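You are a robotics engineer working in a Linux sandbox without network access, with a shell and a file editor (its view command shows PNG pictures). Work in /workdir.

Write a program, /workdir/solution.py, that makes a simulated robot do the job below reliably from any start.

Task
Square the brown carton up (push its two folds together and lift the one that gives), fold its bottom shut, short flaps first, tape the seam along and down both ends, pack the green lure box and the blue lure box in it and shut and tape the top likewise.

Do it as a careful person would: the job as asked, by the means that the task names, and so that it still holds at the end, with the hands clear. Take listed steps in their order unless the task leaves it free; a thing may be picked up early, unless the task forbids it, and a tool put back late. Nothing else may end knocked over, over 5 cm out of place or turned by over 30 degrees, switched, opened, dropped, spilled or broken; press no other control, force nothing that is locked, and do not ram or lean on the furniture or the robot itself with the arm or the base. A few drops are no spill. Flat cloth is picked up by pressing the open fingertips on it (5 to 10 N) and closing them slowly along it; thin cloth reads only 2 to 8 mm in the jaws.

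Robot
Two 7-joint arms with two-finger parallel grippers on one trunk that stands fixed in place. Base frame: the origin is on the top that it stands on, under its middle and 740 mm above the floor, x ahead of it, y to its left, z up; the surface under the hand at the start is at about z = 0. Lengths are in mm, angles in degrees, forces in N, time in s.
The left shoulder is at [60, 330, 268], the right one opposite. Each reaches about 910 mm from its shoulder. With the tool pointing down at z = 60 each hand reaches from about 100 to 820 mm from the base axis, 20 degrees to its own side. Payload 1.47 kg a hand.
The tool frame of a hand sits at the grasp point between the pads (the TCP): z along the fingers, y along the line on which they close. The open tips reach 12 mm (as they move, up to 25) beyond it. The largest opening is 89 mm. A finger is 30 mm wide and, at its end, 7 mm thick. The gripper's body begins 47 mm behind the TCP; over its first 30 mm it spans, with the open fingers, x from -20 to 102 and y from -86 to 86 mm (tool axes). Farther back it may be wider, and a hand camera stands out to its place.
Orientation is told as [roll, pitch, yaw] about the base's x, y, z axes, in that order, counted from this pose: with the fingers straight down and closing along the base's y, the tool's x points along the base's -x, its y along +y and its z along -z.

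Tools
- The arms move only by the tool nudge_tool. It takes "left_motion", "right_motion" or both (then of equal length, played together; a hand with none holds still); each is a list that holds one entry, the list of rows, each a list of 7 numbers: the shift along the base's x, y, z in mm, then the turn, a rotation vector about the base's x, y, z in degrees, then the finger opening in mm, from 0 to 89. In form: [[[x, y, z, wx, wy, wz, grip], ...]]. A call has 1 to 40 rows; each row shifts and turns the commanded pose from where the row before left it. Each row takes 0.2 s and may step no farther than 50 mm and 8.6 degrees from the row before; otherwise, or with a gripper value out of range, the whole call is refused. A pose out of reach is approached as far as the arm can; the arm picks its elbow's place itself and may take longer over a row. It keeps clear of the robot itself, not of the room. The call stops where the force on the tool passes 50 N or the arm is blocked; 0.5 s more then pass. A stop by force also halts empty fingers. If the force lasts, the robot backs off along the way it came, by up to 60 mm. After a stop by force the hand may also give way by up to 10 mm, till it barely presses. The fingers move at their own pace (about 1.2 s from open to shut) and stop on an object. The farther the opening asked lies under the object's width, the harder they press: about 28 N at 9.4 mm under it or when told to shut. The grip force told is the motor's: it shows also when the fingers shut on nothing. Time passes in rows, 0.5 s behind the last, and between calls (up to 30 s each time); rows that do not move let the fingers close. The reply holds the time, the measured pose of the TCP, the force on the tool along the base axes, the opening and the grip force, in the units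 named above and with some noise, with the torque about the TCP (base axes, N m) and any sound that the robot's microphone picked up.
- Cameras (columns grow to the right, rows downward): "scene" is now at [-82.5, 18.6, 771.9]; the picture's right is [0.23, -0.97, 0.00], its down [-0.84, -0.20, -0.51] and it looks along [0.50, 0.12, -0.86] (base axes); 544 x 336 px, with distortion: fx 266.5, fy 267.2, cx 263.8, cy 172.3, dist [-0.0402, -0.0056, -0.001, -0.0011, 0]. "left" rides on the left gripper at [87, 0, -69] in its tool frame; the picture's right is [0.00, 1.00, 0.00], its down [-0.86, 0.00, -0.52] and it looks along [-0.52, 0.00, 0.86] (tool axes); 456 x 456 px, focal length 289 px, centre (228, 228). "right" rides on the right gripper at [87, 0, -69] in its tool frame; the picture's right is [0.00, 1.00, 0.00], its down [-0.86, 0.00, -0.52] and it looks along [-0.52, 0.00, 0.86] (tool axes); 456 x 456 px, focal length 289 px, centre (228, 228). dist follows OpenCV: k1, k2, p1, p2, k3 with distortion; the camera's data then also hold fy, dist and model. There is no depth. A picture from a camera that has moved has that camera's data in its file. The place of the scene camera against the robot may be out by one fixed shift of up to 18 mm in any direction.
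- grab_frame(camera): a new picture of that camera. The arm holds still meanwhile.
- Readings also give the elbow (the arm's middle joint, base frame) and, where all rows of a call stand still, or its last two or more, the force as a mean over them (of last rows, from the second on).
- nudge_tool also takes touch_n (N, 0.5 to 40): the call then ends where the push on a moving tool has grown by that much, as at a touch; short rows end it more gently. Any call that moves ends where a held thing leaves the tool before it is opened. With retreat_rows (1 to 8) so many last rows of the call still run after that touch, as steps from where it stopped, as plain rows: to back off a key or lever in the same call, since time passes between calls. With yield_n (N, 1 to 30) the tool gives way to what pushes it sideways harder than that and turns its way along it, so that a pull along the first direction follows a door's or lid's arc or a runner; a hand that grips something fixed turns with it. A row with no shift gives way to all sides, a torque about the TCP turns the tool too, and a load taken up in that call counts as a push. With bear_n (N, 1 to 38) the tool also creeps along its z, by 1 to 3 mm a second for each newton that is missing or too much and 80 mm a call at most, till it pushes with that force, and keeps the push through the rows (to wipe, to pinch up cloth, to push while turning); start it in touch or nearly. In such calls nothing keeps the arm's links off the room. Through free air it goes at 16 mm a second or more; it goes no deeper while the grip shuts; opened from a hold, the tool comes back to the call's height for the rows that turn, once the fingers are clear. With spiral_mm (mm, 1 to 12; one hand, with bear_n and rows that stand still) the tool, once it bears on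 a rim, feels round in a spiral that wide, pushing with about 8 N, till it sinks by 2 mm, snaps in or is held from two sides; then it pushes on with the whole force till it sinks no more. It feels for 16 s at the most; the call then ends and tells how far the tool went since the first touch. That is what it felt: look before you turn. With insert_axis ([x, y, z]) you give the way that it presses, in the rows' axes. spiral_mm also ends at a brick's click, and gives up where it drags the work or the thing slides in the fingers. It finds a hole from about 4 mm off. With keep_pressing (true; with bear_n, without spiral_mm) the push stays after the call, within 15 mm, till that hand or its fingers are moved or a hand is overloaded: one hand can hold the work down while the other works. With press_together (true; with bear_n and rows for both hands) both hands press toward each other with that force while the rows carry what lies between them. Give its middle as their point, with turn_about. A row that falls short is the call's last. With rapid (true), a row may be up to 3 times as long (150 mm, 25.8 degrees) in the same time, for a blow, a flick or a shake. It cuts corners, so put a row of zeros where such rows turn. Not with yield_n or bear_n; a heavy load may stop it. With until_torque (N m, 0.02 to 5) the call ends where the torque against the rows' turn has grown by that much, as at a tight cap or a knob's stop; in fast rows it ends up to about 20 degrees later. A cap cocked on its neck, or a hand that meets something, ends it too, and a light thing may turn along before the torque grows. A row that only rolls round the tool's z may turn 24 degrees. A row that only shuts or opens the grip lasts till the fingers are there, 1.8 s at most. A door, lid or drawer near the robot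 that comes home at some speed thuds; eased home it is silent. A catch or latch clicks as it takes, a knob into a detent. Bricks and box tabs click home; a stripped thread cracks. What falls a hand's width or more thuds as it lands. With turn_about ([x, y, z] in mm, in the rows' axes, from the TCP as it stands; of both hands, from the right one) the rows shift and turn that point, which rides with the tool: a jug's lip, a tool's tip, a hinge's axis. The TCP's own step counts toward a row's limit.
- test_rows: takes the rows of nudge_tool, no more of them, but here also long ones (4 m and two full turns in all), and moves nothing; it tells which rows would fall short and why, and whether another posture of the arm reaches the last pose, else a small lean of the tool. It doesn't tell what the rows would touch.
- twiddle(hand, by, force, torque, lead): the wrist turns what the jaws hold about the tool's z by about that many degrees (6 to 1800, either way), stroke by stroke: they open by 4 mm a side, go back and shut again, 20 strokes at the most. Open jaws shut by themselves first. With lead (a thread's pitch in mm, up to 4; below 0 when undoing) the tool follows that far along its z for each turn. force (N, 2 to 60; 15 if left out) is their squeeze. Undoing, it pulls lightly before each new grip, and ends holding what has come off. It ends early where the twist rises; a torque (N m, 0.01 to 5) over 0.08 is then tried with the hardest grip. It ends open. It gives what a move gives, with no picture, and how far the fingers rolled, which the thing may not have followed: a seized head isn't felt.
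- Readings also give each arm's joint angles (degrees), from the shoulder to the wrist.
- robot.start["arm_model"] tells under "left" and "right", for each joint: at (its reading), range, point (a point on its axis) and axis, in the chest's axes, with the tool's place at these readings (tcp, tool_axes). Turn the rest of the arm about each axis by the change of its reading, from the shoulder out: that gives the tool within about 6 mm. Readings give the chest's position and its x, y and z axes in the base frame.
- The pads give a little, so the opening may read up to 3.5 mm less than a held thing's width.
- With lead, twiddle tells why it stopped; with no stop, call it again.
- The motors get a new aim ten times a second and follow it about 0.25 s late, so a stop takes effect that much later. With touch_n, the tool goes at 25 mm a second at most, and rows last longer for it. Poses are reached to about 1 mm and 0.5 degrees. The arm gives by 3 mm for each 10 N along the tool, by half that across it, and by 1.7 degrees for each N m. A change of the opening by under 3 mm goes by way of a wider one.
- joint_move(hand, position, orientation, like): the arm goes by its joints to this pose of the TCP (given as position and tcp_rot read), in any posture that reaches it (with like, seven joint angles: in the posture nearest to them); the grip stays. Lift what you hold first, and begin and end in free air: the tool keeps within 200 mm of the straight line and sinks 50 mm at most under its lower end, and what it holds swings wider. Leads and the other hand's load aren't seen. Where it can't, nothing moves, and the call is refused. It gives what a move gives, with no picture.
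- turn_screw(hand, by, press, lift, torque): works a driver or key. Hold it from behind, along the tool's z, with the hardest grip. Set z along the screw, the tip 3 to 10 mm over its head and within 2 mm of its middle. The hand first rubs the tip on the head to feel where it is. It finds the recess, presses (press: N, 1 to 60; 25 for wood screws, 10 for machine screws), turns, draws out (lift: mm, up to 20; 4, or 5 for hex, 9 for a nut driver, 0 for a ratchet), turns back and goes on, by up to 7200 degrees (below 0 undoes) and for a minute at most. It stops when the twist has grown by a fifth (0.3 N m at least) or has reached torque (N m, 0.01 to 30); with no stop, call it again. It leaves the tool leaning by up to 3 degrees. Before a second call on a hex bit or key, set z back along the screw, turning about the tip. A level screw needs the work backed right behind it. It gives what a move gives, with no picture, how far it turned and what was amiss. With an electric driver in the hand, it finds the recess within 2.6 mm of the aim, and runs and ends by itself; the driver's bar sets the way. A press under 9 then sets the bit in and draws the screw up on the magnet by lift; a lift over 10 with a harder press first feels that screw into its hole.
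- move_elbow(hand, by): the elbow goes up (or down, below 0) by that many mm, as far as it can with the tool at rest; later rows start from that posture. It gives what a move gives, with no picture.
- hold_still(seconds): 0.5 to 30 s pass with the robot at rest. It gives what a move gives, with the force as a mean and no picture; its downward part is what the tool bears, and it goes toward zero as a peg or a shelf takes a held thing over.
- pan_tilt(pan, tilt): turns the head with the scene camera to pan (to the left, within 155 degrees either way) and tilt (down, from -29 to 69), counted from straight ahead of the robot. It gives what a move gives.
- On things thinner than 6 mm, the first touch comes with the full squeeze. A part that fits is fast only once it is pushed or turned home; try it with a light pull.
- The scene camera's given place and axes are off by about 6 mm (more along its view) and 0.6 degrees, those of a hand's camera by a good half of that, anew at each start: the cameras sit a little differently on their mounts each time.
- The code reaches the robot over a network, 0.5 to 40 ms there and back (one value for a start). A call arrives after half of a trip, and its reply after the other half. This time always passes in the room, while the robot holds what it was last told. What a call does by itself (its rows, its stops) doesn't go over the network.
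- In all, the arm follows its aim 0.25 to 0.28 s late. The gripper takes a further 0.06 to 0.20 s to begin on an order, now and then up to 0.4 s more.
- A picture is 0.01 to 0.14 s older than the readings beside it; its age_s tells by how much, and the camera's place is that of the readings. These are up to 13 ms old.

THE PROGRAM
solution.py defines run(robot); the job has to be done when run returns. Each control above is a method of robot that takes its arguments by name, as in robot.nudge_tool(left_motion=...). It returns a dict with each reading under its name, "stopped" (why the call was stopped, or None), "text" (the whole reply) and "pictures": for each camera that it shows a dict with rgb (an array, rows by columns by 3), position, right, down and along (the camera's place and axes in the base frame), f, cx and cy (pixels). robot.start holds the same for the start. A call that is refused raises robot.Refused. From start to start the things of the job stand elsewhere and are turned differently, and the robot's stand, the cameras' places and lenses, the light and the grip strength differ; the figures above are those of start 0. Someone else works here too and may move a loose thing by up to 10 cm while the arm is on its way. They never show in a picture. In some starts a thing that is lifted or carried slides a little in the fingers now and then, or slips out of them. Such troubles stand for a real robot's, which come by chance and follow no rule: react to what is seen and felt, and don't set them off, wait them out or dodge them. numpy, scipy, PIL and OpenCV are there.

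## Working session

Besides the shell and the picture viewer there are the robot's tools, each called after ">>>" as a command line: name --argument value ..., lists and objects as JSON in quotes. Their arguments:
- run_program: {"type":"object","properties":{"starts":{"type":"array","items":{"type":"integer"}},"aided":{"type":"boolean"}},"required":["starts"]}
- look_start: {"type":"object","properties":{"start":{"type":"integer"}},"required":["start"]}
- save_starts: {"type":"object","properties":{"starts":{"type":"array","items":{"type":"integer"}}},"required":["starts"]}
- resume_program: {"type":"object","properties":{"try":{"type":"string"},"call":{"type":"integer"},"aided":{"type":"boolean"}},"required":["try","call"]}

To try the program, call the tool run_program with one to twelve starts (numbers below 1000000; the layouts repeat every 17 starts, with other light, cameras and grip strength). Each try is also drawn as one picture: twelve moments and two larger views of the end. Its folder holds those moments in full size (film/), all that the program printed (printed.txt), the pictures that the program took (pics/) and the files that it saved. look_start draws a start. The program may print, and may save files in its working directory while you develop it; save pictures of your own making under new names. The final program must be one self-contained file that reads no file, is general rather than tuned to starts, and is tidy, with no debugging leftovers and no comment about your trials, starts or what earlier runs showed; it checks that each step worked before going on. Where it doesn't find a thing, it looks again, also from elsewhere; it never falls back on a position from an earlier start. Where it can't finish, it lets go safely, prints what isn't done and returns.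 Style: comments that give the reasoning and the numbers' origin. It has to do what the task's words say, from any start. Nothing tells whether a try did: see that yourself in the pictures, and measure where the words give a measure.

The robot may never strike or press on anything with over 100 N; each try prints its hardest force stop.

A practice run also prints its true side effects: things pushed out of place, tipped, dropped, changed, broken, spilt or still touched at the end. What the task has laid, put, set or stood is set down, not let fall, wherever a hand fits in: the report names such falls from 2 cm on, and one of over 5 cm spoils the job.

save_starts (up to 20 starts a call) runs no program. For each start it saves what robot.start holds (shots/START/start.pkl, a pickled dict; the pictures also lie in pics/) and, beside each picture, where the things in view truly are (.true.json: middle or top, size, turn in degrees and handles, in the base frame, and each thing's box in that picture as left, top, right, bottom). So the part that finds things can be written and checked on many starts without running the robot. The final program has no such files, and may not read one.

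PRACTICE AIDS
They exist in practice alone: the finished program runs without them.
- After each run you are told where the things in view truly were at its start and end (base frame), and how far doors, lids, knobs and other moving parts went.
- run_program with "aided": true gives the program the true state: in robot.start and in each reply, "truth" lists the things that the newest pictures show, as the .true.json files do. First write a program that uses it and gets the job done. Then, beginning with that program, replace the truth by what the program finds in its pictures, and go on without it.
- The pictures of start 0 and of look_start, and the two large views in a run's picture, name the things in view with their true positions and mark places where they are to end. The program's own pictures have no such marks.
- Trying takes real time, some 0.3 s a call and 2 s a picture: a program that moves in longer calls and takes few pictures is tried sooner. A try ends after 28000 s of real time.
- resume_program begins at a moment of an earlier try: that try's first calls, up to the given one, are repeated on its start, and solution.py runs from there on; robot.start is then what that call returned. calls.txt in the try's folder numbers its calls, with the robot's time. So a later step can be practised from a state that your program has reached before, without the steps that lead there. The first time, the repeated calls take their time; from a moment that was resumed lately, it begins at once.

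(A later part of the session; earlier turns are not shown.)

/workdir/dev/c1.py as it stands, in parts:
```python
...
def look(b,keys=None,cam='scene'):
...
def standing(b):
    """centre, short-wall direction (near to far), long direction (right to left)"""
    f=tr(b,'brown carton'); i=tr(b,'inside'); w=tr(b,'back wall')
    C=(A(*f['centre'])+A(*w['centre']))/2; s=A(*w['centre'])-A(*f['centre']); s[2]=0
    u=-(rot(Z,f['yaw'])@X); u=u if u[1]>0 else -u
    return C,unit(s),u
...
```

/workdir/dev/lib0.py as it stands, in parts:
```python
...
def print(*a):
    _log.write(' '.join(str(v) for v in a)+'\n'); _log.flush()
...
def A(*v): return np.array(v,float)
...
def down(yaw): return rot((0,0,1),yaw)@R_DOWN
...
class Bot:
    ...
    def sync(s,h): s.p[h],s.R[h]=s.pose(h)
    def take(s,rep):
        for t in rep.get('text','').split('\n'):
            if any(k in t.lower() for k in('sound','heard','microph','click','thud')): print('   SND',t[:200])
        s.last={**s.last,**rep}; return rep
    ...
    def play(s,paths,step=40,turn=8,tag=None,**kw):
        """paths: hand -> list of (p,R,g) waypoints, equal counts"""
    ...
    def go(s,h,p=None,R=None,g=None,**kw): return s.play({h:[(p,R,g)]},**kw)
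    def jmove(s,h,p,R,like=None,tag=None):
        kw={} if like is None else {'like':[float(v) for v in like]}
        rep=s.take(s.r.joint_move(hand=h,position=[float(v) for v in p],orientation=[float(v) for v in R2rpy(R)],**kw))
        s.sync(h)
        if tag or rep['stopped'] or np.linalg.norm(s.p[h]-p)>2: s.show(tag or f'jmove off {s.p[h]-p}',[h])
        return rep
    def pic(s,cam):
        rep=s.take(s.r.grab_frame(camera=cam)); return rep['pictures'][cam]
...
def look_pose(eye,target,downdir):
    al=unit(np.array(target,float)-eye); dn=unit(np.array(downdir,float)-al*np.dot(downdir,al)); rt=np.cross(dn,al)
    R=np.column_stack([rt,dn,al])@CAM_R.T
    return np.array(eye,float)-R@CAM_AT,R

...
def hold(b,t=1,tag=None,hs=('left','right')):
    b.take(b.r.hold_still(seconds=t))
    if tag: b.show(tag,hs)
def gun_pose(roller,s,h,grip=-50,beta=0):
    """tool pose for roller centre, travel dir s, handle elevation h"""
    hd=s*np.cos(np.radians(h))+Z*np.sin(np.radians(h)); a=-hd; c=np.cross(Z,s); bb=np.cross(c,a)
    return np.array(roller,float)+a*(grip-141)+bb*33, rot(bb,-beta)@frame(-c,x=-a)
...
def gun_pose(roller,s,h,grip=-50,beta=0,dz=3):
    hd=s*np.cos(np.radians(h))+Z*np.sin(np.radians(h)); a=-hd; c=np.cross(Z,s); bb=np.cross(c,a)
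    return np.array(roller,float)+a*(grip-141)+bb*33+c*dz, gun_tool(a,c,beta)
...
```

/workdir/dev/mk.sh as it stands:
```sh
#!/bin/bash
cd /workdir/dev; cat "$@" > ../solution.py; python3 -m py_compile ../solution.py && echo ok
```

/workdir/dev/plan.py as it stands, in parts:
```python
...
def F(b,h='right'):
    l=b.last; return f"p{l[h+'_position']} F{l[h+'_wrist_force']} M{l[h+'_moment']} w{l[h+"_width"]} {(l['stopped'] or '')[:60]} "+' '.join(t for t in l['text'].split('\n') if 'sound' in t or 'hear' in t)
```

View /workdir/v/a.png

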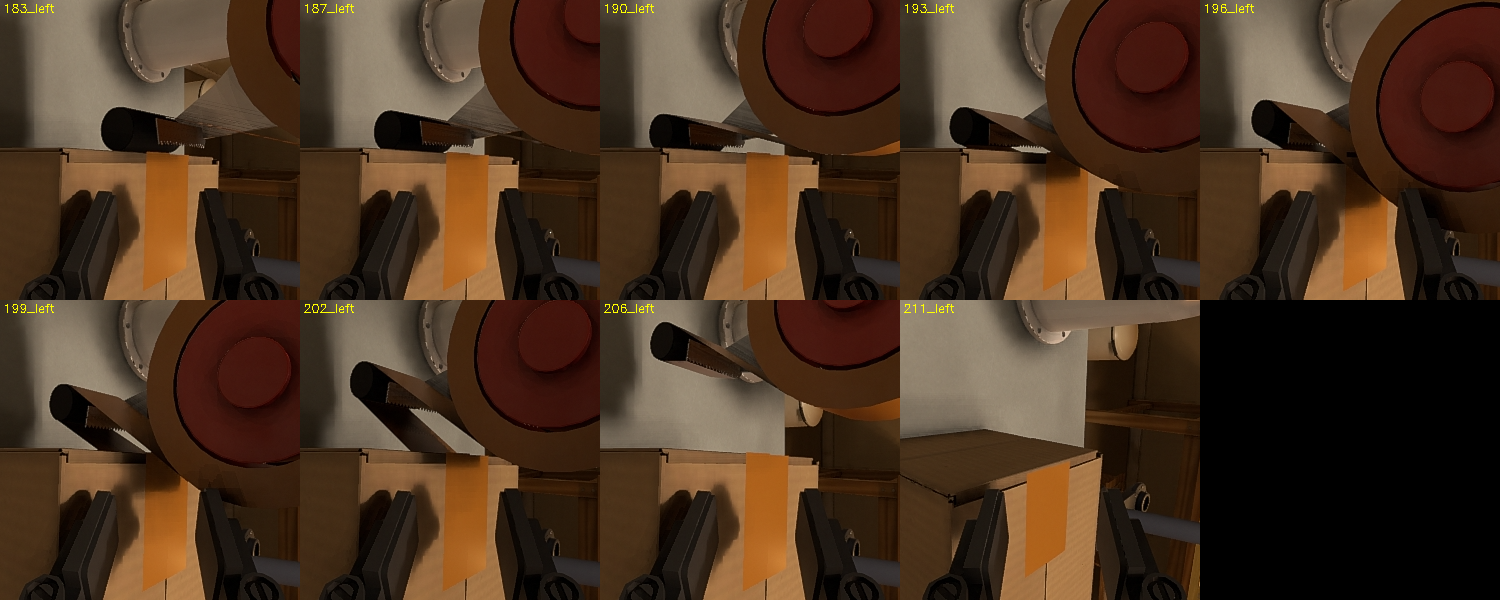

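```bash
cd /workdir; python3 - <<'E'
import cv2,numpy as np
d='runs/040_start12/pics/';e='runs/039_start12/pics/'
L=[cv2.imread(d+'211_left.png')[180:330,90:310],cv2.imread(d+'202_left.png')[120:270,100:320],cv2.imread(d+'206_left.png')[120:270,100:320],cv2.imread(e+'192_left.png')[120:270,100:320],cv2.imread(e+'195_left.png')[120:270,100:320],cv2.imread(e+'188_left.png')[120:270,100:320]]
L=[cv2.resize(np.clip(x*1.6,0,255).astype(np.uint8),None,fx=2.2,fy=2.2,interpolation=cv2.INTER_CUBIC) for x in L]
cv2.imwrite('v/a.png',np.vstack([np.hstack(L[:3]),np.hstack(L[3:])]))
E
```

```text
(no output)
```

View /workdir/v/a.png

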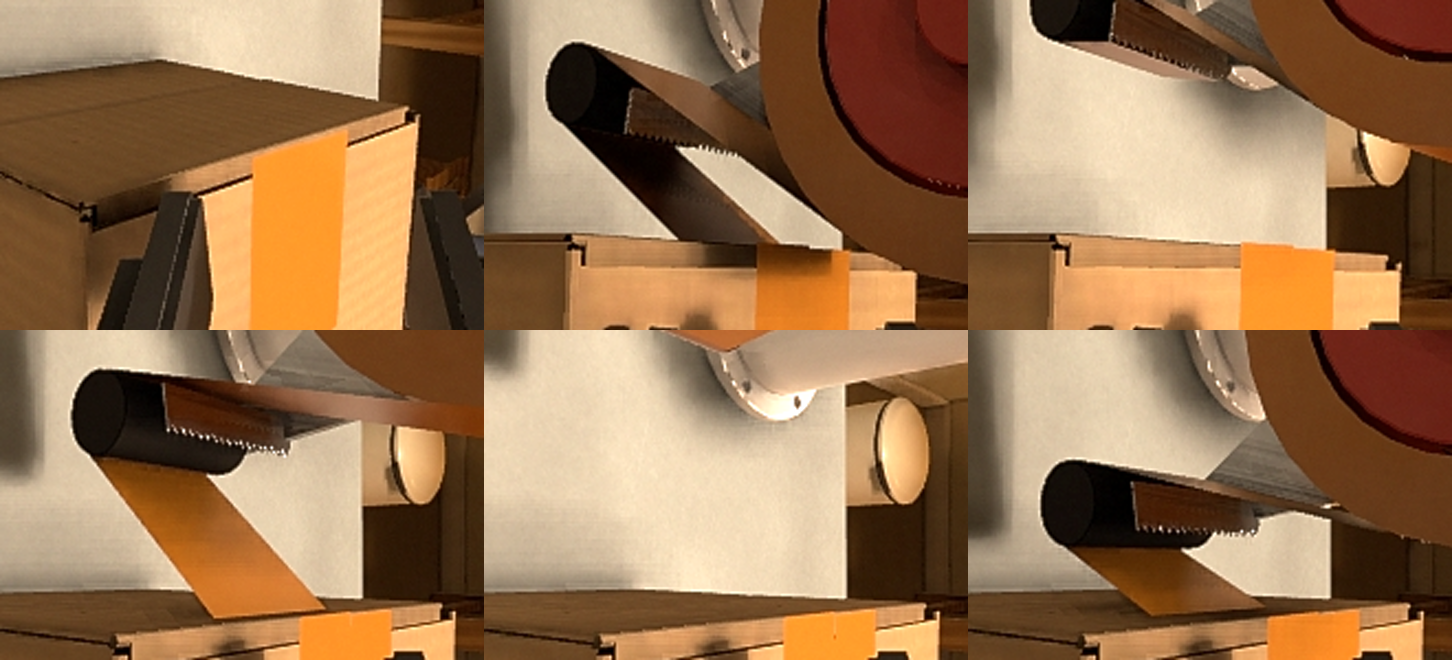

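```bash
cd /workdir/dev; cat > e20.py <<'E'
def run(robot):
    b=Bot(robot); K='bw fbf bbf rw'
    b.pic('scene');C,s,u=standing(b);top=165;s=-u
    p,R=gun_pose(A(0,0,0),s,60,beta=46); r=b.p['right']-p; print(r)
    e1=C*A(1,1,0)+s*114+Z*top; rho=r[2]-top
    b.go('left',b.p['left']+Z*40,step=6)
    b.go('left',A(330,120,330))
    p,R=look_pose(A(390,-172,250),A(260,-165,150),Y)
    b.jmove('left',p+Z*40,R,like=[165,-53,-106,105,4,60,-27])
    b.go('left',p+Z*14);b.go('left',p-Z*10,touch_n=6,step=3);b.go('left',b.p['left']-Z*5,step=1);hold(b,.5);print(F(b,'left'))
    def to(r,h,t=.5,pic=1,**k):
        b.go('right',*gun_pose(r,s,h,beta=46),step=4,turn=3,**k);hold(b,t);print(r-e1,h,F(b))
        if pic:b.pic('left')
    to(r+Z*3,40,pic=0)
    b.play({'right':[(*gun_pose(e1+rho*(s*np.sin(t)+Z*np.cos(t)),s,40,beta=46),0) for t in np.radians([0,30,60,90])]})
    to(e1+s*rho-Z*10,40,pic=0)
    for d in(10,7,4,1): to(e1+s*d-Z*10,40,pic=0)
    to(e1+s*1-Z*30,40);to(e1+s*1-Z*55,40);look(b,K)
    for d in(20,35,50,65,80): to(e1+s*d-Z*55,40,pic=d in(20,50,80))
    b.go('right',b.p['right']+A(0,-150,120))
    b.go('left',b.p['left']+Z*40)
    b.go('left',*look_pose(A(385,-280,250),A(255,-165,125),Y));b.pic('left')
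E
./mk.sh lib0.py kin.py plan.py c1.py e20.py
```

```text
ok
```

>>> resume_program --try "037_start12" --call 124 --aided true

```text
start 12: the program ran to its end; ended at 298 s after 45 calls; force stops 0; side effects: tape gun is still touched; picture: runs/041_start12/film.png
truly, at the start (base frame, mm): green lure box middle [311.0, 236.0, 16.0], turned -118.0 degrees; brown carton inside top [129.0, -136.0, 79.0], turned -67.0 degrees; blue lure box middle [183.0, 260.0, 16.0], turned 107.0 degrees; carton leaflet middle [584.0, -159.0, 133.0], turned -89.0 degrees; red sock middle [437.0, 363.0, 22.0]; teal t-shirt middle [626.0, -580.0, 39.0]; shirt basket middle [622.0, -576.0, 35.0], turned -90.0 degrees; yellow wiping cloth middle [581.0, 176.0, 22.0]; brown carton back top flap middle [297.0, -226.0, 11.0], turned to 0.0 degrees (shut 90.0, open 0.0); washing basket middle [622.0, 264.0, 25.0], turned -90.0 degrees; blue wiping cloth middle [624.0, 318.0, 21.0]; brown carton back wall middle [222.0, -259.0, 11.0], turned to 178.0 degrees (shut 90.0, open 0.0); red sock middle [420.0, -670.0, 24.0]; red tape gun middle [177.0, -525.0, 29.0], turned 1.0 degrees; brown carton left top flap middle [220.0, -58.0, 8.0], turned to 0.0 degrees (shut 90.0, open 0.0); brown carton front top flap middle [237.0, -89.0, 2.0], turned to 0.0 degrees (shut 90.0, open 0.0)
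truly, at the end (base frame, mm): brown carton middle [183.0, -38.0, 119.0], turned -95.0 degrees; green lure box middle [311.0, 236.0, 16.0], turned -118.0 degrees; brown carton inside top [260.0, -44.0, 156.0], turned -95.0 degrees; blue lure box middle [183.0, 260.0, 16.0], turned 107.0 degrees; red tape gun middle [256.0, -473.0, 359.0], turned 89.0 degrees; brown carton right bottom flap middle [254.0, -118.0, 158.0], turned to 89.7 degrees (shut 90.0, open 0.0); brown carton right wall middle [251.0, -156.0, 119.0], turned to 89.6 degrees (shut 90.0, open 0.0); brown carton back bottom flap middle [298.0, -48.0, 162.0], turned to 90.0 degrees (shut 90.0, open 0.0); brown carton back wall middle [336.0, -52.0, 119.0], turned to 90.4 degrees (shut 90.0, open 0.0); brown carton front bottom flap middle [221.0, -41.0, 162.0], turned to 89.7 degrees (shut 90.0, open 0.0); brown carton right top flap middle [251.0, -156.0, 42.0], turned to -0.0 degrees (shut 90.0, open 0.0); brown carton left bottom flap middle [266.0, 29.0, 158.0], turned to 89.7 degrees (shut 90.0, open 0.0); brown carton back top flap middle [336.0, -52.0, 38.0], turned to -0.1 degrees (shut 90.0, open 0.0); brown carton front top flap middle [184.0, -38.0, 38.0], turned to 1.1 degrees (shut 90.0, open 0.0); carton leaflet middle [584.0, -159.0, 133.0], turned -89.0 degrees
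truly, parts that move: brown carton back top flap turns from 90 (shut) to 0 (open) degrees: 0 at the start, -0.1 to 0 on the way, -0.1 at the end; brown carton back wall turns from 90 (shut) to 0 (open) degrees: 178 at the start, 90.3 to 178 on the way, 90.4 at the end; brown carton left top flap turns from 90 (shut) to 0 (open) degrees: 0 at the start, 0 to 0.3 on the way, 0.3 at the end; brown carton front top flap turns from 90 (shut) to 0 (open) degrees: 0 at the start, 0 to 1.5 on the way, 1.1 at the end; brown carton left bottom flap turns from 90 (shut) to 0 (open) degrees: 89.7 at the start, 89.7 to 89.9 on the way, 89.7 at the end; brown carton left wall turns from 90 (shut) to 0 (open) degrees: 89.7 at the start, 89.7 to 89.7 on the way, 89.7 at the end; brown carton front bottom flap turns from 90 (shut) to 0 (open) degrees: 90 at the start, 89.7 to 90 on the way, 89.7 at the end; brown carton back bottom flap turns from 90 (shut) to 0 (open) degrees: 89.8 at the start, 89.8 to 90.2 on the way, 90 at the end
```

```bash
cd /workdir/dev; ./pr; ./crop 88 108 348 328 1.6 3 left
```

```text
/workdir/runs/041_start12
[ 255.7 -156.8  177.7]
   SND heard: rip
p[308.8, -128.9, 196.8] F[1.0, -0.6, 7.7] M[-0.04, 0.03, 0.0] w41.6  
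[ 0.7 12.6 15.7] 40 p[256.8, -281.8, 328.8] F[-1.1, 0.3, -7.5] M[-0.63, 0.28, 0.25] w21.9  
[ -0.2 -12.7 -10. ] 40 p[256.7, -307.2, 303.8] F[0.3, 0.1, -4.0] M[-0.32, -0.02, 0.02] w21.9  
[ -0.2 -10.  -10. ] 40 p[256.6, -304.4, 304.2] F[-0.7, -2.2, -4.6] M[-0.55, 0.03, 0.0] w21.9  
[ -0.1  -7.  -10. ] 40 p[256.3, -302.2, 304.4] F[0.6, -3.3, -3.7] M[-0.68, 0.05, 0.02] w21.9  
[ -0.1  -4.  -10. ] 40 p[256.8, -299.7, 304.1] F[-0.3, -3.1, -2.8] M[-0.7, 0.0, -0.06] w21.9  
[ -0.  -1. -10.] 40 p[256.8, -296.2, 304.2] F[0.3, -3.0, -3.9] M[-0.68, 0.04, -0.03] w21.9  
[ -0.  -1. -30.] 40 p[257.1, -296.1, 283.8] F[-0.4, -2.3, -4.2] M[-0.74, 0.01, -0.01] w21.9  
[ -0.  -1. -55.] 40 p[256.9, -295.7, 258.6] F[-1.0, -3.2, -3.7] M[-0.72, 0.02, -0.04] w21.9  
      T 282.9 bbf:90.1 bw:90.4@[336,-51,119] fbf:89.8 rw:89.6@[251,-156,119]
[ -0.3 -20.  -55. ] 40 p[256.5, -314.4, 258.9] F[0.2, 0.1, -3.3] M[-0.3, -0.03, 0.0] w21.9  
[ -0.6 -35.  -55. ] 40 p[255.8, -329.0, 258.6] F[-0.4, 0.1, -4.0] M[-0.27, -0.02, 0.01] w21.9  
[ -0.9 -50.  -55. ] 40 p[255.9, -344.3, 258.6] F[-0.1, -0.5, -4.2] M[-0.28, -0.03, 0.01] w21.9  
   SND heard: snap
[ -1.1 -65.  -55. ] 40 p[254.9, -358.5, 258.6] F[-0.5, -0.2, -3.5] M[-0.3, 0.0, 0.01] w21.9  
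[ -1.4 -80.  -55. ] 40 p[254.4, -373.4, 258.6] F[0.0, 0.4, -3.9] M[-0.29, -0.02, -0.01] w21.9  
   !!  ['left hand out of reach, approached as far as the arm can: row 2 (row 2: joint 1 at its end (1 is at the shoulder); short by 4.0 mm and 1.0 degrees)']
```

View /workdir/v/a.png

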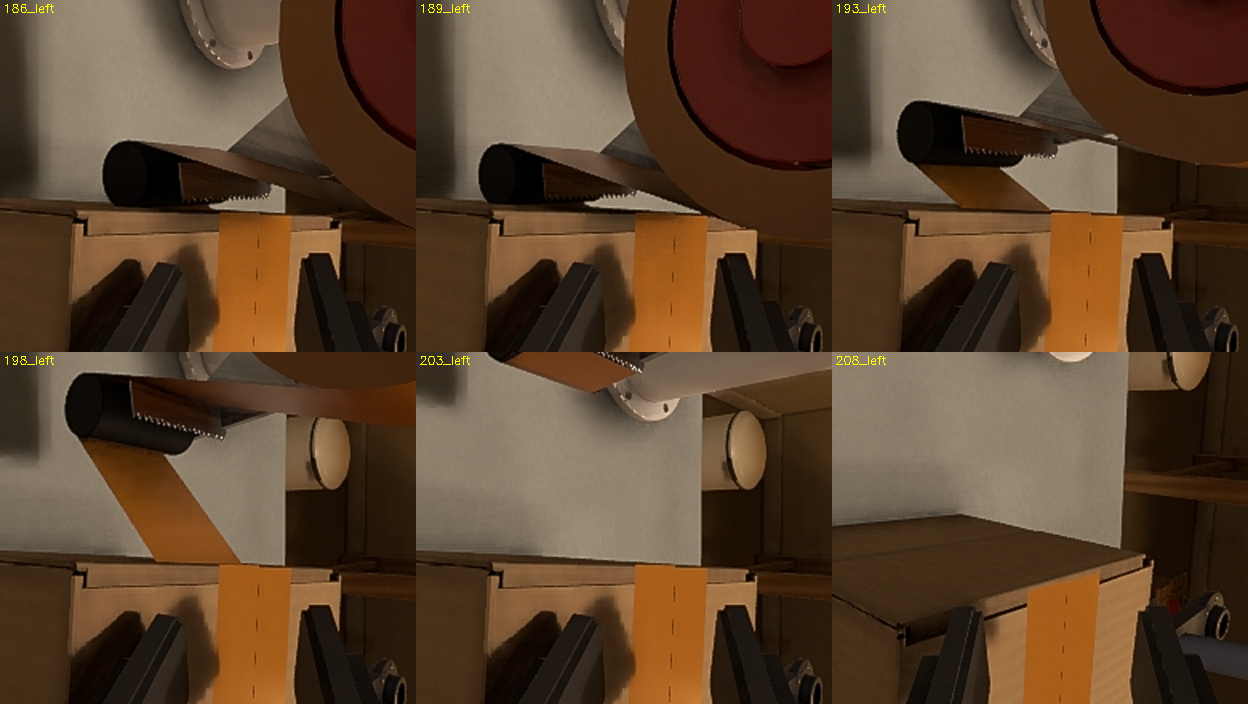

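```bash
cd /workdir/dev; cat > e20.py <<'E'
def run(robot):
    b=Bot(robot); K='bw fbf bbf rw'
    b.pic('scene');C,s,u=standing(b);top=165;s=-u
    p,R=gun_pose(A(0,0,0),s,60,beta=46); r=b.p['right']-p; print(r)
    e1=C*A(1,1,0)+s*114+Z*top
    b.take(robot.nudge_tool(left_motion=[[[0,0,0,0,0,0,41]]*8],bear_n=22,keep_pressing=True));b.sync('left');print(F(b,'left'));look(b,K)
    def to(r,h,t=.5,**k):
        b.go('right',*gun_pose(r,s,h,beta=46),step=4,turn=3,**k);hold(b,t);print(r-e1,h,F(b),b.last['left_wrist_force'])
    to(r-Z*1,60);to(r-Z*2,42)
    for t,rho in((0,9),(30,8),(60,7),(90,6)): t=np.radians(t);to(e1+rho*(s*np.sin(t)+Z*np.cos(t)),42)
    for z in(10,30,55): to(e1+s*6-Z*z,42)
    look(b,K)
    for d in(30,50,70,90): to(e1+s*d-Z*55,42)
    b.go('right',b.p['right']+A(0,-150,120))
    b.go('left',b.p['left']+Z*40,step=6)
    b.go('left',A(330,120,330))
    p,R=look_pose(A(385,-270,255),A(255,-165,125),Y)
    b.jmove('left',p,R,like=[165,-53,-106,105,4,60,-27]);b.pic('left')
E
./mk.sh lib0.py kin.py plan.py c1.py e20.py
```

```text
ok
```

>>> resume_program --try "037_start12" --call 124 --aided true

```text
start 12: the program ran to its end; ended at 295 s after 35 calls; force stops 1, the hardest at 54 N; side effects: tape gun is still touched; picture: runs/042_start12/film.png
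truly, at the start (base frame, mm): green lure box middle [311.0, 236.0, 16.0], turned -118.0 degrees; brown carton inside top [129.0, -136.0, 79.0], turned -67.0 degrees; blue lure box middle [183.0, 260.0, 16.0], turned 107.0 degrees; carton leaflet middle [584.0, -159.0, 133.0], turned -89.0 degrees; red sock middle [437.0, 363.0, 22.0]; teal t-shirt middle [626.0, -580.0, 39.0]; shirt basket middle [622.0, -576.0, 35.0], turned -90.0 degrees; yellow wiping cloth middle [581.0, 176.0, 22.0]; brown carton back top flap middle [297.0, -226.0, 11.0], turned to 0.0 degrees (shut 90.0, open 0.0); washing basket middle [622.0, 264.0, 25.0], turned -90.0 degrees; blue wiping cloth middle [624.0, 318.0, 21.0]; brown carton back wall middle [222.0, -259.0, 11.0], turned to 178.0 degrees (shut 90.0, open 0.0); red sock middle [420.0, -670.0, 24.0]; red tape gun middle [177.0, -525.0, 29.0], turned 1.0 degrees; brown carton left top flap middle [220.0, -58.0, 8.0], turned to 0.0 degrees (shut 90.0, open 0.0); brown carton front top flap middle [237.0, -89.0, 2.0], turned to 0.0 degrees (shut 90.0, open 0.0)
truly, at the end (base frame, mm): brown carton middle [182.0, -54.0, 119.0], turned -91.0 degrees; green lure box middle [311.0, 236.0, 16.0], turned -118.0 degrees; brown carton inside top [259.0, -55.0, 156.0], turned -91.0 degrees; blue lure box middle [183.0, 260.0, 16.0], turned 107.0 degrees; red tape gun middle [256.0, -484.0, 363.0], turned 84.0 degrees; brown carton right bottom flap middle [258.0, -129.0, 158.0], turned to 90.0 degrees (shut 90.0, open 0.0); brown carton right wall middle [257.0, -167.0, 119.0], turned to 89.7 degrees (shut 90.0, open 0.0); brown carton back bottom flap middle [298.0, -56.0, 162.0], turned to 90.2 degrees (shut 90.0, open 0.0);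 brown carton back wall middle [336.0, -57.0, 119.0], turned to 90.3 degrees (shut 90.0, open 0.0); brown carton front bottom flap middle [220.0, -54.0, 162.0], turned to 90.3 degrees (shut 90.0, open 0.0); brown carton right top flap middle [257.0, -167.0, 42.0], turned to -0.0 degrees (shut 90.0, open 0.0); brown carton back top flap middle [335.0, -57.0, 38.0], turned to 2.0 degrees (shut 90.0, open 0.0); brown carton left bottom flap middle [260.0, 18.0, 158.0], turned to 90.0 degrees (shut 90.0, open 0.0); brown carton front top flap middle [182.0, -54.0, 38.0], turned to -0.7 degrees (shut 90.0, open 0.0); carton leaflet middle [584.0, -159.0, 133.0], turned -89.0 degrees; red sock middle [420.0, -670.0, 24.0]
truly, parts that move: brown carton back top flap turns from 90 (shut) to 0 (open) degrees: 0 at the start, 0 to 2 on the way, 2 at the end; brown carton back wall turns from 90 (shut) to 0 (open) degrees: 178 at the start, 90.3 to 178 on the way, 90.3 at the end; brown carton left top flap turns from 90 (shut) to 0 (open) degrees: 0 at the start, 0 to 0.3 on the way, 0.3 at the end; brown carton front top flap turns from 90 (shut) to 0 (open) degrees: 0 at the start, -1.9 to 0.7 on the way, -0.7 at the end; brown carton left bottom flap turns from 90 (shut) to 0 (open) degrees: 89.7 at the start, 89.7 to 90.2 on the way, 90 at the end; brown carton left wall turns from 90 (shut) to 0 (open) degrees: 89.7 at the start, 89.7 to 89.7 on the way, 89.7 at the end; brown carton front bottom flap turns from 90 (shut) to 0 (open) degrees: 90 at the start, 90 to 90.3 on the way, 90.3 at the end; brown carton back bottom flap turns from 90 (shut) to 0 (open) degrees: 89.8 at the start, 89.8 to 90.3 on the way, 90.2 at the end
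```

```bash
cd /workdir/dev; ./pr; ./crop 88 108 348 368 1.8 1 left
```

```text
/workdir/runs/042_start12
[ 255.7 -156.8  177.7]
p[260.8, 27.5, 186.6] F[-1.7, 8.3, 21.3] M[0.21, 0.16, -0.05] w42.3  
      T 252.3 bbf:90.3 bw:90.3@[336,-57,119] fbf:90.3 rw:89.7@[257,-167,119]
[ 0.7 12.6 11.7] 60 p[257.2, -223.7, 359.3] F[0.0, 0.3, -0.2] M[0.0, 0.06, 0.02] w21.9   [-1.6, 7.8, 20.9]
   SND heard: rip
[ 0.7 12.6 10.7] 42 p[256.0, -275.9, 328.1] F[-0.2, -0.6, -0.5] M[0.31, -0.01, -0.03] w21.9   [-0.8, 6.1, 22.3]
[0. 0. 9.] 42 p[254.9, -290.7, 326.3] F[-0.1, -3.3, -0.9] M[-0.43, 0.02, 0.02] w21.9   [-1.1, 6.6, 22.3]
[-0.1 -4.   6.9] 42 p[254.8, -293.4, 324.2] F[0.1, -1.5, -0.6] M[-0.09, 0.0, 0.04] w21.9   [-1.4, 5.5, 21.6]
[-0.1 -6.1  3.5] 42 p[255.1, -296.2, 322.3] F[-0.1, -1.9, 1.7] M[0.04, 0.04, 0.01] w21.9   [-1.1, 6.6, 22.1]
[-0.1 -6.   0. ] 42 p[255.2, -297.9, 320.7] F[0.2, -7.6, 10.2] M[0.39, 0.1, 0.06] w21.9   [-1.7, 6.2, 21.5]
[ -0.1  -6.  -10. ] 42 p[257.0, -302.5, 316.5] F[-2.4, -20.2, 28.7] M[0.87, 0.26, 0.19] w22.6   [-0.2, 5.2, 20.1]
   !! stopped in row 4 (right hand): the force on the tool passed its limit at 54 N (the readings are from []
[ -0.1  -6.  -30. ] 42 p[258.2, -305.1, 309.8] F[0.3, 0.0, -4.0] M[-0.24, 0.01, -0.01] w21.9   [-0.5, 1.7, 5.1]
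[ -0.1  -6.  -55. ] 42 p[256.0, -297.4, 263.0] F[1.3, -3.7, -3.2] M[-0.73, 0.04, 0.02] w21.9   [-1.0, 1.2, 5.0]
      T 275.4 bbf:90.3 bw:90.3@[336,-57,119] fbf:90.3 rw:89.7@[258,-167,119]
[ -0.5 -30.  -55. ] 42 p[255.3, -320.2, 262.9] F[-0.4, -0.4, -4.2] M[-0.28, 0.04, 0.03] w21.9   [-1.2, 1.5, 5.0]
[ -0.9 -50.  -55. ] 42 p[254.7, -339.9, 262.9] F[0.2, -0.3, -4.5] M[-0.3, 0.04, 0.01] w21.9   [0.1, 1.2, 4.7]
[ -1.2 -70.  -55. ] 42 p[253.7, -360.1, 262.6] F[0.1, 1.1, -3.5] M[-0.29, 0.0, -0.01] w21.9   [-0.1, 1.3, 4.6]
   SND heard: snap
[ -1.6 -90.  -55. ] 42 p[254.3, -379.8, 263.0] F[-0.7, -0.1, -4.9] M[-0.26, 0.01, 0.01] w21.9   [-0.3, 1.8, 3.9]
```

View /workdir/v/a.png

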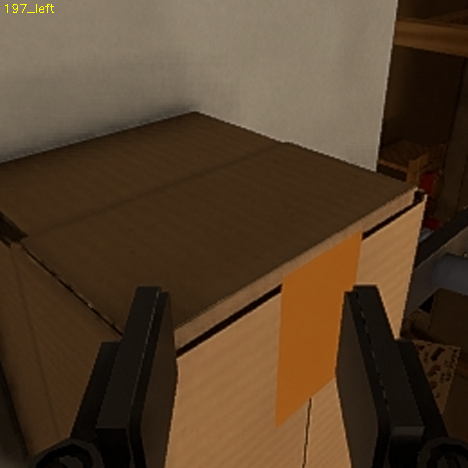

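```bash
cd /workdir/dev; cat > e20.py <<'E'
def run(robot):
    b=Bot(robot); K='bw fbf bbf rw'
    b.pic('scene');C,s,u=standing(b);top=165;s=-u
    p,R=gun_pose(A(0,0,0),s,60,beta=46); r=b.p['right']-p; print(r)
    e1=C*A(1,1,0)+s*114+Z*top
    b.take(robot.nudge_tool(left_motion=[[[0,0,0,0,0,0,41]]*8],bear_n=22,keep_pressing=True));b.sync('left')
    def now(h): return b.p['right']-gun_pose(A(0,0,0),s,h,beta=46)[0]
    def to(r,h,t=.5,step=5,**k):
        b.go('right',*gun_pose(r,s,h,beta=46),step=step,turn=5,**k)
        if t:hold(b,t);print(now(h)-e1,h,F(b),b.last['left_wrist_force'])
    to(r+Z*1,30)
    for t,h in((0,25),(30,15),(60,5),(90,0)): t=np.radians(t);to(e1+14*(s*np.sin(t)+Z*np.cos(t)),h,t=0)
    for x,h,z0,z1 in((0,0,10,50),(52,20,15,50),(-52,42,55,20)):
        print('TEST',x,h)
        o=e1+X*x
        if x: to(o+s*25-Z*z0,h,0,step=30)
        to(o+s*17-Z*z0,h,0);to(o-Z*z0,h,touch_n=4,step=1.5)
        to(now(h)-Z*(z1-z0),h)
        to(now(h)+s*110,h,0,step=25)
    b.go('right',b.p['right']+A(0,-80,150))
    b.go('left',b.p['left']+Z*40,step=6)
    b.go('left',A(330,120,330))
    p,R=look_pose(A(385,-270,255),A(255,-165,125),Y)
    b.jmove('left',p,R,like=[165,-53,-106,105,4,60,-27]);b.pic('left')
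E
./mk.sh lib0.py kin.py plan.py c1.py e20.py
```

```text
ok
```

>>> resume_program --try "037_start12" --call 124 --aided true

```text
start 12: the program ran to its end; ended at 305 s after 33 calls; force stops 0; side effects: tape gun is still touched; picture: runs/043_start12/film.png
truly, at the start (base frame, mm): green lure box middle [311.0, 236.0, 16.0], turned -118.0 degrees; brown carton inside top [129.0, -136.0, 79.0], turned -67.0 degrees; blue lure box middle [183.0, 260.0, 16.0], turned 107.0 degrees; carton leaflet middle [584.0, -159.0, 133.0], turned -89.0 degrees; red sock middle [437.0, 363.0, 22.0]; teal t-shirt middle [626.0, -580.0, 39.0]; shirt basket middle [622.0, -576.0, 35.0], turned -90.0 degrees; yellow wiping cloth middle [581.0, 176.0, 22.0]; brown carton back top flap middle [297.0, -226.0, 11.0], turned to 0.0 degrees (shut 90.0, open 0.0); washing basket middle [622.0, 264.0, 25.0], turned -90.0 degrees; blue wiping cloth middle [624.0, 318.0, 21.0]; brown carton back wall middle [222.0, -259.0, 11.0], turned to 178.0 degrees (shut 90.0, open 0.0); red sock middle [420.0, -670.0, 24.0]; red tape gun middle [177.0, -525.0, 29.0], turned 1.0 degrees; brown carton left top flap middle [220.0, -58.0, 8.0], turned to 0.0 degrees (shut 90.0, open 0.0); brown carton front top flap middle [237.0, -89.0, 2.0], turned to 0.0 degrees (shut 90.0, open 0.0)
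truly, at the end (base frame, mm): brown carton middle [186.0, -44.0, 119.0], turned -89.0 degrees; green lure box middle [311.0, 236.0, 16.0], turned -118.0 degrees; brown carton inside top [263.0, -42.0, 156.0], turned -89.0 degrees; blue lure box middle [183.0, 260.0, 16.0], turned 107.0 degrees; red tape gun middle [204.0, -430.0, 427.0], turned 84.0 degrees; brown carton right bottom flap middle [264.0, -116.0, 158.0], turned to 89.9 degrees (shut 90.0, open 0.0); brown carton right wall middle [265.0, -154.0, 119.0], turned to 89.7 degrees (shut 90.0, open 0.0); brown carton back bottom flap middle [302.0, -42.0, 162.0], turned to 90.1 degrees (shut 90.0, open 0.0); brown carton back wall middle [340.0, -41.0, 119.0], turned to 90.3 degrees (shut 90.0, open 0.0); brown carton right top flap middle [265.0, -154.0, 42.0], turned to -0.0 degrees (shut 90.0, open 0.0); brown carton front bottom flap middle [224.0, -43.0, 162.0], turned to 90.2 degrees (shut 90.0, open 0.0); brown carton back top flap middle [339.0, -41.0, 38.0], turned to 1.2 degrees (shut 90.0, open 0.0); brown carton left bottom flap middle [261.0, 31.0, 158.0], turned to 89.9 degrees (shut 90.0, open 0.0); brown carton front top flap middle [186.0, -44.0, 38.0], turned to 0.2 degrees (shut 90.0, open 0.0); carton leaflet middle [584.0, -159.0, 133.0], turned -89.0 degrees
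truly, parts that move: brown carton back top flap turns from 90 (shut) to 0 (open) degrees: 0 at the start, 0 to 1.2 on the way, 1.2 at the end; brown carton back wall turns from 90 (shut) to 0 (open) degrees: 178 at the start, 90.3 to 178 on the way, 90.3 at the end; brown carton left top flap turns from 90 (shut) to 0 (open) degrees: 0 at the start, 0 to 0.3 on the way, 0.3 at the end; brown carton front top flap turns from 90 (shut) to 0 (open) degrees: 0 at the start, -1.4 to 0.7 on the way, 0.2 at the end; brown carton left bottom flap turns from 90 (shut) to 0 (open) degrees: 89.7 at the start, 89.7 to 90.2 on the way, 89.9 at the end; brown carton left wall turns from 90 (shut) to 0 (open) degrees: 89.7 at the start, 89.7 to 89.7 on the way, 89.7 at the end; brown carton front bottom flap turns from 90 (shut) to 0 (open) degrees: 90 at the start, 90 to 90.3 on the way, 90.2 at the end; brown carton back bottom flap turns from 90 (shut) to 0 (open) degrees: 89.8 at the start, 89.8 to 90.3 on the way, 90.1 at the end
```

```bash
cd /workdir/dev; ./pr; ./crop 88 108 348 368 1.8 1 left
```

```text
/workdir/runs/043_start12
[ 255.7 -156.8  177.7]
   SND heard: rip
[ 0.7 12.6 13.7] 30 p[255.8, -305.8, 302.3] F[0.7, 0.6, -3.7] M[-0.35, 0.02, 0.0] w21.9   [-2.1, 8.6, 23.0]
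TEST 0 0
   SND heard: rip
[ -0.5 -13.9  -9.8] 0 p[254.2, -374.4, 188.2] F[0.3, -0.9, -4.8] M[-0.33, -0.01, 0.01] w21.9   [-1.5, 6.0, 20.0]
[ -0.5 -13.9 -49.8] 0 p[253.9, -374.6, 148.0] F[0.1, -0.4, -4.0] M[-0.3, 0.02, 0.01] w21.9   [-1.9, 5.2, 21.7]
   SND heard: snap
   !! stopped in row 5 (right hand): the arm was blocked; the commanded pose is now the measured one ['the right forearm leant on something, up to 55 N']
TEST 52 20
[ 52.4  -4.8 -14.5] 20 p[307.5, -342.8, 246.9] F[-0.9, 0.5, -4.3] M[-0.31, 0.01, 0.02] w21.9   [0.5, -0.3, 1.1]
[ 52.4  -4.8 -49.5] 20 p[306.6, -343.1, 211.6] F[-0.9, 0.2, -4.1] M[-0.29, 0.02, -0.03] w21.9   [0.1, 1.1, 0.4]
TEST -52 42
[-52.   0. -55.] 42 p[202.7, -289.7, 261.4] F[-0.2, -0.1, -4.5] M[-0.45, -0.01, 0.02] w21.9   [-0.1, 0.5, 0.7]
[-52.   0. -20.] 42 p[202.8, -290.1, 296.3] F[-0.8, -0.5, -4.0] M[-0.35, 0.01, -0.01] w21.9   [-0.4, 0.2, 0.6]
```

View /workdir/v/a.png

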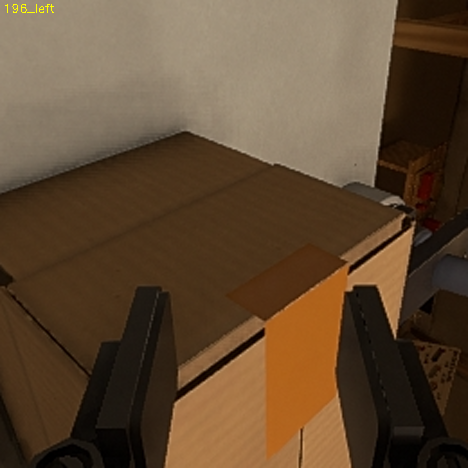

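```bash
cd /workdir/dev; cat > e21.py <<'E'
def run(robot):
    b=Bot(robot); K='bw fbf bbf rw'
    b.pic('scene');C,s,u=standing(b);top=165;s=-u
    o=C*A(1,1,0)+Z*top
    b.go('left',b.p['left']+Z*40,step=6);b.go('left',A(200,300,400))
    b.go('right',b.p['right']+Z*110)
    def now(h): return b.p['right']-gun_pose(A(0,0,0),s,h,beta=46)[0]
    def to(r,h,t=0,step=30,**k):
        b.go('right',*gun_pose(r,s,h,beta=46),step=step,turn=8,**k)
        if t:hold(b,t);print(now(h)-o,h,F(b))
    for x,y,h,n in((50,95,8,3),(-50,95,20,3),(50,45,35,3),(-50,45,48,3),(50,-10,60,1),(-50,-10,102,3),(50,-65,114,3),(-50,-65,126,3)):
        print('TEST',x,y,h)
        r=o+X*x+s*y
        to(r+Z*110,h);to(r+Z*20,h);to(r,h,touch_n=n,step=2,t=.5)
        if n>1: to(now(h)-Z*1.5,h,t=.5)
        to(now(h)+s*12,h,step=4,t=.5)
        to(now(h)+Z*100,h)
    b.go('right',A(350,-400,400),down(180));b.pic('scene')
E
./mk.sh lib0.py kin.py plan.py c1.py e21.py
```

```text
ok
```

>>> resume_program --try "037_start12" --call 124 --aided true

```text
start 12: the program ran to its end; ended at 356 s after 77 calls; force stops 1, the hardest at 50 N; side effects: tape gun is still touched; picture: runs/044_start12/film.png
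truly, at the start (base frame, mm): green lure box middle [311.0, 236.0, 16.0], turned -118.0 degrees; brown carton inside top [129.0, -136.0, 79.0], turned -67.0 degrees; blue lure box middle [183.0, 260.0, 16.0], turned 107.0 degrees; carton leaflet middle [584.0, -159.0, 133.0], turned -89.0 degrees; red sock middle [437.0, 363.0, 22.0]; teal t-shirt middle [626.0, -580.0, 39.0]; shirt basket middle [622.0, -576.0, 35.0], turned -90.0 degrees; yellow wiping cloth middle [581.0, 176.0, 22.0]; brown carton back top flap middle [297.0, -226.0, 11.0], turned to 0.0 degrees (shut 90.0, open 0.0); washing basket middle [622.0, 264.0, 25.0], turned -90.0 degrees; blue wiping cloth middle [624.0, 318.0, 21.0]; brown carton back wall middle [222.0, -259.0, 11.0], turned to 178.0 degrees (shut 90.0, open 0.0); red sock middle [420.0, -670.0, 24.0]; red tape gun middle [177.0, -525.0, 29.0], turned 1.0 degrees; brown carton left top flap middle [220.0, -58.0, 8.0], turned to 0.0 degrees (shut 90.0, open 0.0); brown carton front top flap middle [237.0, -89.0, 2.0], turned to 0.0 degrees (shut 90.0, open 0.0)
truly, at the end (base frame, mm): brown carton middle [180.0, -54.0, 119.0], turned -91.0 degrees; green lure box middle [311.0, 236.0, 16.0], turned -118.0 degrees; brown carton inside top [257.0, -55.0, 156.0], turned -91.0 degrees; blue lure box middle [183.0, 260.0, 16.0], turned 107.0 degrees; red tape gun middle [386.0, -381.0, 364.0], turned 0.0 degrees; brown carton right bottom flap middle [256.0, -129.0, 158.0], turned to 89.7 degrees (shut 90.0, open 0.0); brown carton left bottom flap middle [258.0, 18.0, 158.0], turned to 89.7 degrees (shut 90.0, open 0.0); brown carton left wall middle [259.0, 57.0, 119.0], turned to 89.7 degrees (shut 90.0, open 0.0); brown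 carton right wall middle [255.0, -167.0, 119.0], turned to 89.7 degrees (shut 90.0, open 0.0); brown carton back bottom flap middle [296.0, -56.0, 162.0], turned to 89.6 degrees (shut 90.0, open 0.0); brown carton front bottom flap middle [218.0, -54.0, 162.0], turned to 89.8 degrees (shut 90.0, open 0.0); brown carton left top flap middle [259.0, 56.0, 42.0], turned to 0.3 degrees (shut 90.0, open 0.0); brown carton right top flap middle [255.0, -167.0, 42.0], turned to -0.0 degrees (shut 90.0, open 0.0); brown carton back wall middle [334.0, -57.0, 119.0], turned to 90.3 degrees (shut 90.0, open 0.0); red sock middle [437.0, 363.0, 22.0]
truly, parts that move: brown carton back top flap turns from 90 (shut) to 0 (open) degrees: 0 at the start, 0 to 0 on the way, 0 at the end; brown carton back wall turns from 90 (shut) to 0 (open) degrees: 178 at the start, 90.3 to 178 on the way, 90.3 at the end; brown carton left top flap turns from 90 (shut) to 0 (open) degrees: 0 at the start, 0 to 0.3 on the way, 0.3 at the end; brown carton front top flap turns from 90 (shut) to 0 (open) degrees: 0 at the start, 0 to 0.7 on the way, 0.7 at the end; brown carton left bottom flap turns from 90 (shut) to 0 (open) degrees: 89.7 at the start, 89.7 to 89.7 on the way, 89.7 at the end; brown carton left wall turns from 90 (shut) to 0 (open) degrees: 89.7 at the start, 89.7 to 89.7 on the way, 89.7 at the end; brown carton front bottom flap turns from 90 (shut) to 0 (open) degrees: 90 at the start, 89.8 to 90 on the way, 89.8 at the end; brown carton back bottom flap turns from 90 (shut) to 0 (open) degrees: 89.8 at the start, 89.6 to 89.8 on the way, 89.6 at the end
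```

```bash
cd /workdir/dev; W=170 ./pr; ./crop 220 120 360 240 5 1 scene 1
```

```text
/workdir/runs/044_start12
   SND heard: rip
   SND heard: snap
TEST 50 95 8
[ 48.  -94.2   9.8] 8 p[304.7, -334.4, 234.6] F[0.1, -0.3, -1.9] M[0.05, 0.04, -0.01] w21.9  
[ 48.  -94.2   8.3] 8 p[304.8, -334.3, 233.7] F[-0.1, -0.4, 0.7] M[0.49, -0.01, -0.04] w21.9  
[  47.8 -106.2    8.3] 8 p[304.8, -346.4, 232.4] F[-0.1, -0.5, 2.1] M[0.79, 0.02, 0.02] w21.9  
TEST -50 95 20
[-51.6 -95.6  11.2] 20 p[205.4, -319.2, 272.5] F[-0.8, 0.3, -0.5] M[0.3, -0.01, -0.03] w21.9  
[-51.6 -95.6   9.7] 20 p[205.3, -319.2, 271.5] F[-0.5, -0.3, 0.4] M[0.45, 0.02, 0.01] w21.9  
[ -51.8 -107.6    9.7] 20 p[205.0, -331.1, 271.1] F[0.0, -0.4, 0.9] M[0.54, 0.06, 0.03] w21.9  
TEST 50 45 35
[ 48.9 -45.3  12.6] 35 p[306.5, -238.4, 314.2] F[-0.2, 0.0, -2.2] M[-0.09, -0.03, 0.0] w21.9  
[ 48.9 -45.3  11.1] 35 p[306.4, -238.3, 312.8] F[-0.4, 0.5, -2.1] M[0.03, 0.08, 0.03] w21.9  
[ 48.7 -57.3  11.1] 35 p[306.7, -250.0, 313.7] F[-0.5, -0.4, -1.9] M[0.09, 0.0, -0.01] w21.9  
TEST -50 45 48
[-50.6 -44.7  11.9] 48 p[207.4, -203.5, 341.3] F[-0.4, -0.5, -2.3] M[-0.14, 0.0, 0.02] w21.9  
[-50.6 -44.7  10.4] 48 p[207.5, -203.7, 340.4] F[0.0, -0.1, 0.6] M[0.14, 0.0, -0.01] w21.9  
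[-50.8 -56.7  10.4] 48 p[207.2, -215.6, 340.2] F[0.1, -0.6, 2.7] M[0.46, 0.04, 0.01] w21.9  
TEST 50 -10 60
   !! stopped in row 5 (right hand): the arm was blocked (hand on something outside); the commanded pose i ['the right wrist leant on something, up to 49 N']
[49.6 10.2 12.7] 60 p[308.5, -112.4, 359.6] F[-0.6, -0.9, -3.8] M[-0.19, 0.04, -0.02] w21.9  
[49.4 -1.8 12.7] 60 p[308.7, -124.6, 360.0] F[-0.1, 0.2, -1.8] M[-0.14, 0.02, 0.01] w21.9  
   !! stopped in row 4 (right hand): the arm was blocked (hand on something outside); the commanded pose i ['the right wrist leant on something, up to 66 N']
TEST -50 -10 102
   !! stopped in row 2 (right hand): the arm was blocked; the commanded pose is now the measured one ['the right wrist leant on something, up to 29 N']
[-49.9  10.9  13.1] 102 p[211.4, 27.3, 358.1] F[0.0, 0.0, -3.2] M[-0.12, -0.03, 0.0] w21.9  
[-49.9  10.9  11.6] 102 p[212.2, 27.0, 358.0] F[0.0, -0.2, 0.4] M[-0.27, 0.05, 0.03] w21.9  
[-50.1  -1.1  11.6] 102 p[211.5, 15.2, 357.7] F[0.4, 1.0, 1.7] M[-0.3, 0.05, 0.02] w21.9  
TEST 50 -65 114
   !! stopped in row 3 (right hand): the force on the tool passed its limit at 50 N (the readings are from ['right hand out of reach, approached as far as the arm can: ro
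   !! stopped in row 2 (right hand): the arm was blocked; the commanded pose is now the measured one ['the right forearm leant on something, up to 20 N']
   !!  ['right hand out of reach, approached as far as the arm can: row 23 (row 23: the arm is stretched; short by 3.0 mm and 0.0 degrees)']
[34.4 46.2 26.2] 114 p[296.3, 98.5, 352.3] F[0.5, -0.1, -3.9] M[0.06, 0.02, -0.03] w21.9  
[34.4 46.2 24.7] 114 p[295.9, 98.7, 350.8] F[-0.3, -0.3, -4.1] M[0.03, 0.02, 0.0] w21.9  
[34.2 34.2 24.7] 114 p[295.7, 86.6, 351.0] F[0.0, -0.1, -4.1] M[0.04, 0.01, 0.03] w21.9  
   !!  ['right hand out of reach, approached as far as the arm can: row 1 (row 1: the arm is stretched; short by 7.0 mm and 0.0 degrees)']
TEST -50 -65 126
   !!  ['right hand out of reach, approached as far as the arm can: row 1 (row 1: the arm is stretched; short by 24.0 mm and 3.0 degrees)']
   !!  ['right hand out of reach, approached as far as the arm can: row 3 (row 3: the arm is stretched; short by 9.0 mm and 1.0 degrees)']
[-36.9  54.8  18.7] 126 p[225.6, 137.6, 318.3] F[-0.3, 0.2, -3.6] M[0.08, 0.04, -0.02] w21.9  
[-36.9  54.8  17.2] 126 p[225.4, 136.7, 317.3] F[0.0, 0.1, -3.6] M[0.08, 0.02, -0.01] w21.9  
[-37.1  42.8  17.2] 126 p[224.9, 123.5, 317.1] F[0.1, -0.1, -5.0] M[0.08, 0.01, 0.0] w21.9  
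   !!  ['right hand out of reach, approached as far as the arm can: row 2 (row 2: the arm is stretched; short by 21.0 mm and 0.0 degrees)']
```

View /workdir/v/a.png

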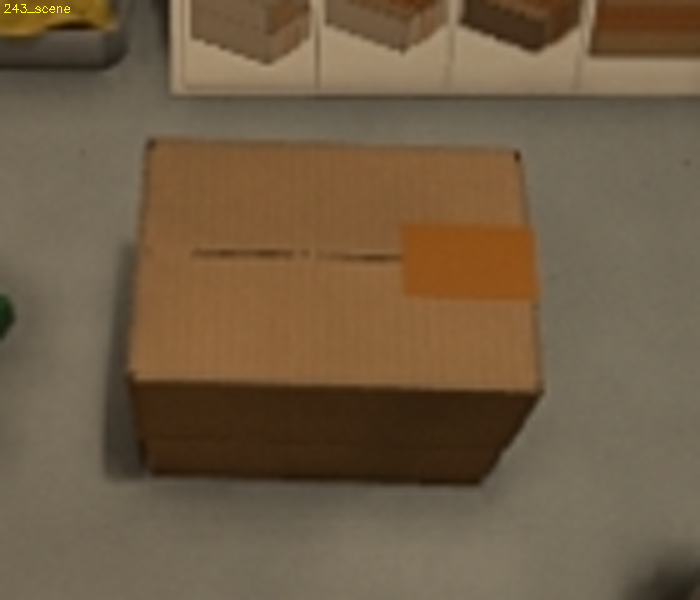

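```bash
cd /workdir/dev; cat > e21.py <<'E'
def run(robot):
    b=Bot(robot); K='bw fbf bbf rw'
    b.pic('scene');C,s,u=standing(b);top=165;s=-u
    o=C*A(1,1,0)+Z*top
    def now(h): return b.p['right']-gun_pose(A(0,0,0),s,h,beta=46)[0]
    def to(r,h,t=0,step=30,**k):
        b.go('right',*gun_pose(r,s,h,beta=46),step=step,turn=8,**k)
        if t:hold(b,t);print(now(h)-o,h,F(b))
    b.take(robot.nudge_tool(left_motion=[[[0,0,0,0,0,0,41]]*8],bear_n=25,keep_pressing=True));b.sync('left')
    to(o+s*130+Z*18,40);to(o+s*131-Z*14,40);to(o+s*114-Z*14,40,touch_n=6,step=1.5,t=.5)
    to(now(40)-s*3,40,t=.5);to(now(40)-Z*30-s,40,step=4,t=.5);to(now(40)+s*30,40);to(now(40)+s*50+Z*70,40)
    b.go('left',b.p['left']+Z*40,step=6);b.go('left',A(200,300,400))
    for y,h,n in((24,35,4),(-26,60,.8),(-76,85,4)):
        print('TEST',y,h)
        r=o+s*y
        to(r+Z*40,h);to(r+Z*18,h);to(r,h,touch_n=n,step=1,t=.5)
        to(now(h)-Z*(3 if n>1 else .3),h,t=.5)
        to(now(h)+Z*20,h);to(o+s*130+Z*60,40)
    b.go('right',A(330,-450,330));b.pic('scene')
    b.go('left',A(330,120,330))
    p,R=look_pose(A(385,-270,255),A(255,-165,125),Y)
    b.jmove('left',p,R,like=[165,-53,-106,105,4,60,-27]);b.pic('left')
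    b.take(robot.pan_tilt(pan=0,tilt=12));b.pic('scene')
    b.take(robot.pan_tilt(pan=-60,tilt=12));b.pic('scene')
E
./mk.sh lib0.py kin.py plan.py c1.py e21.py
```

```text
ok
```

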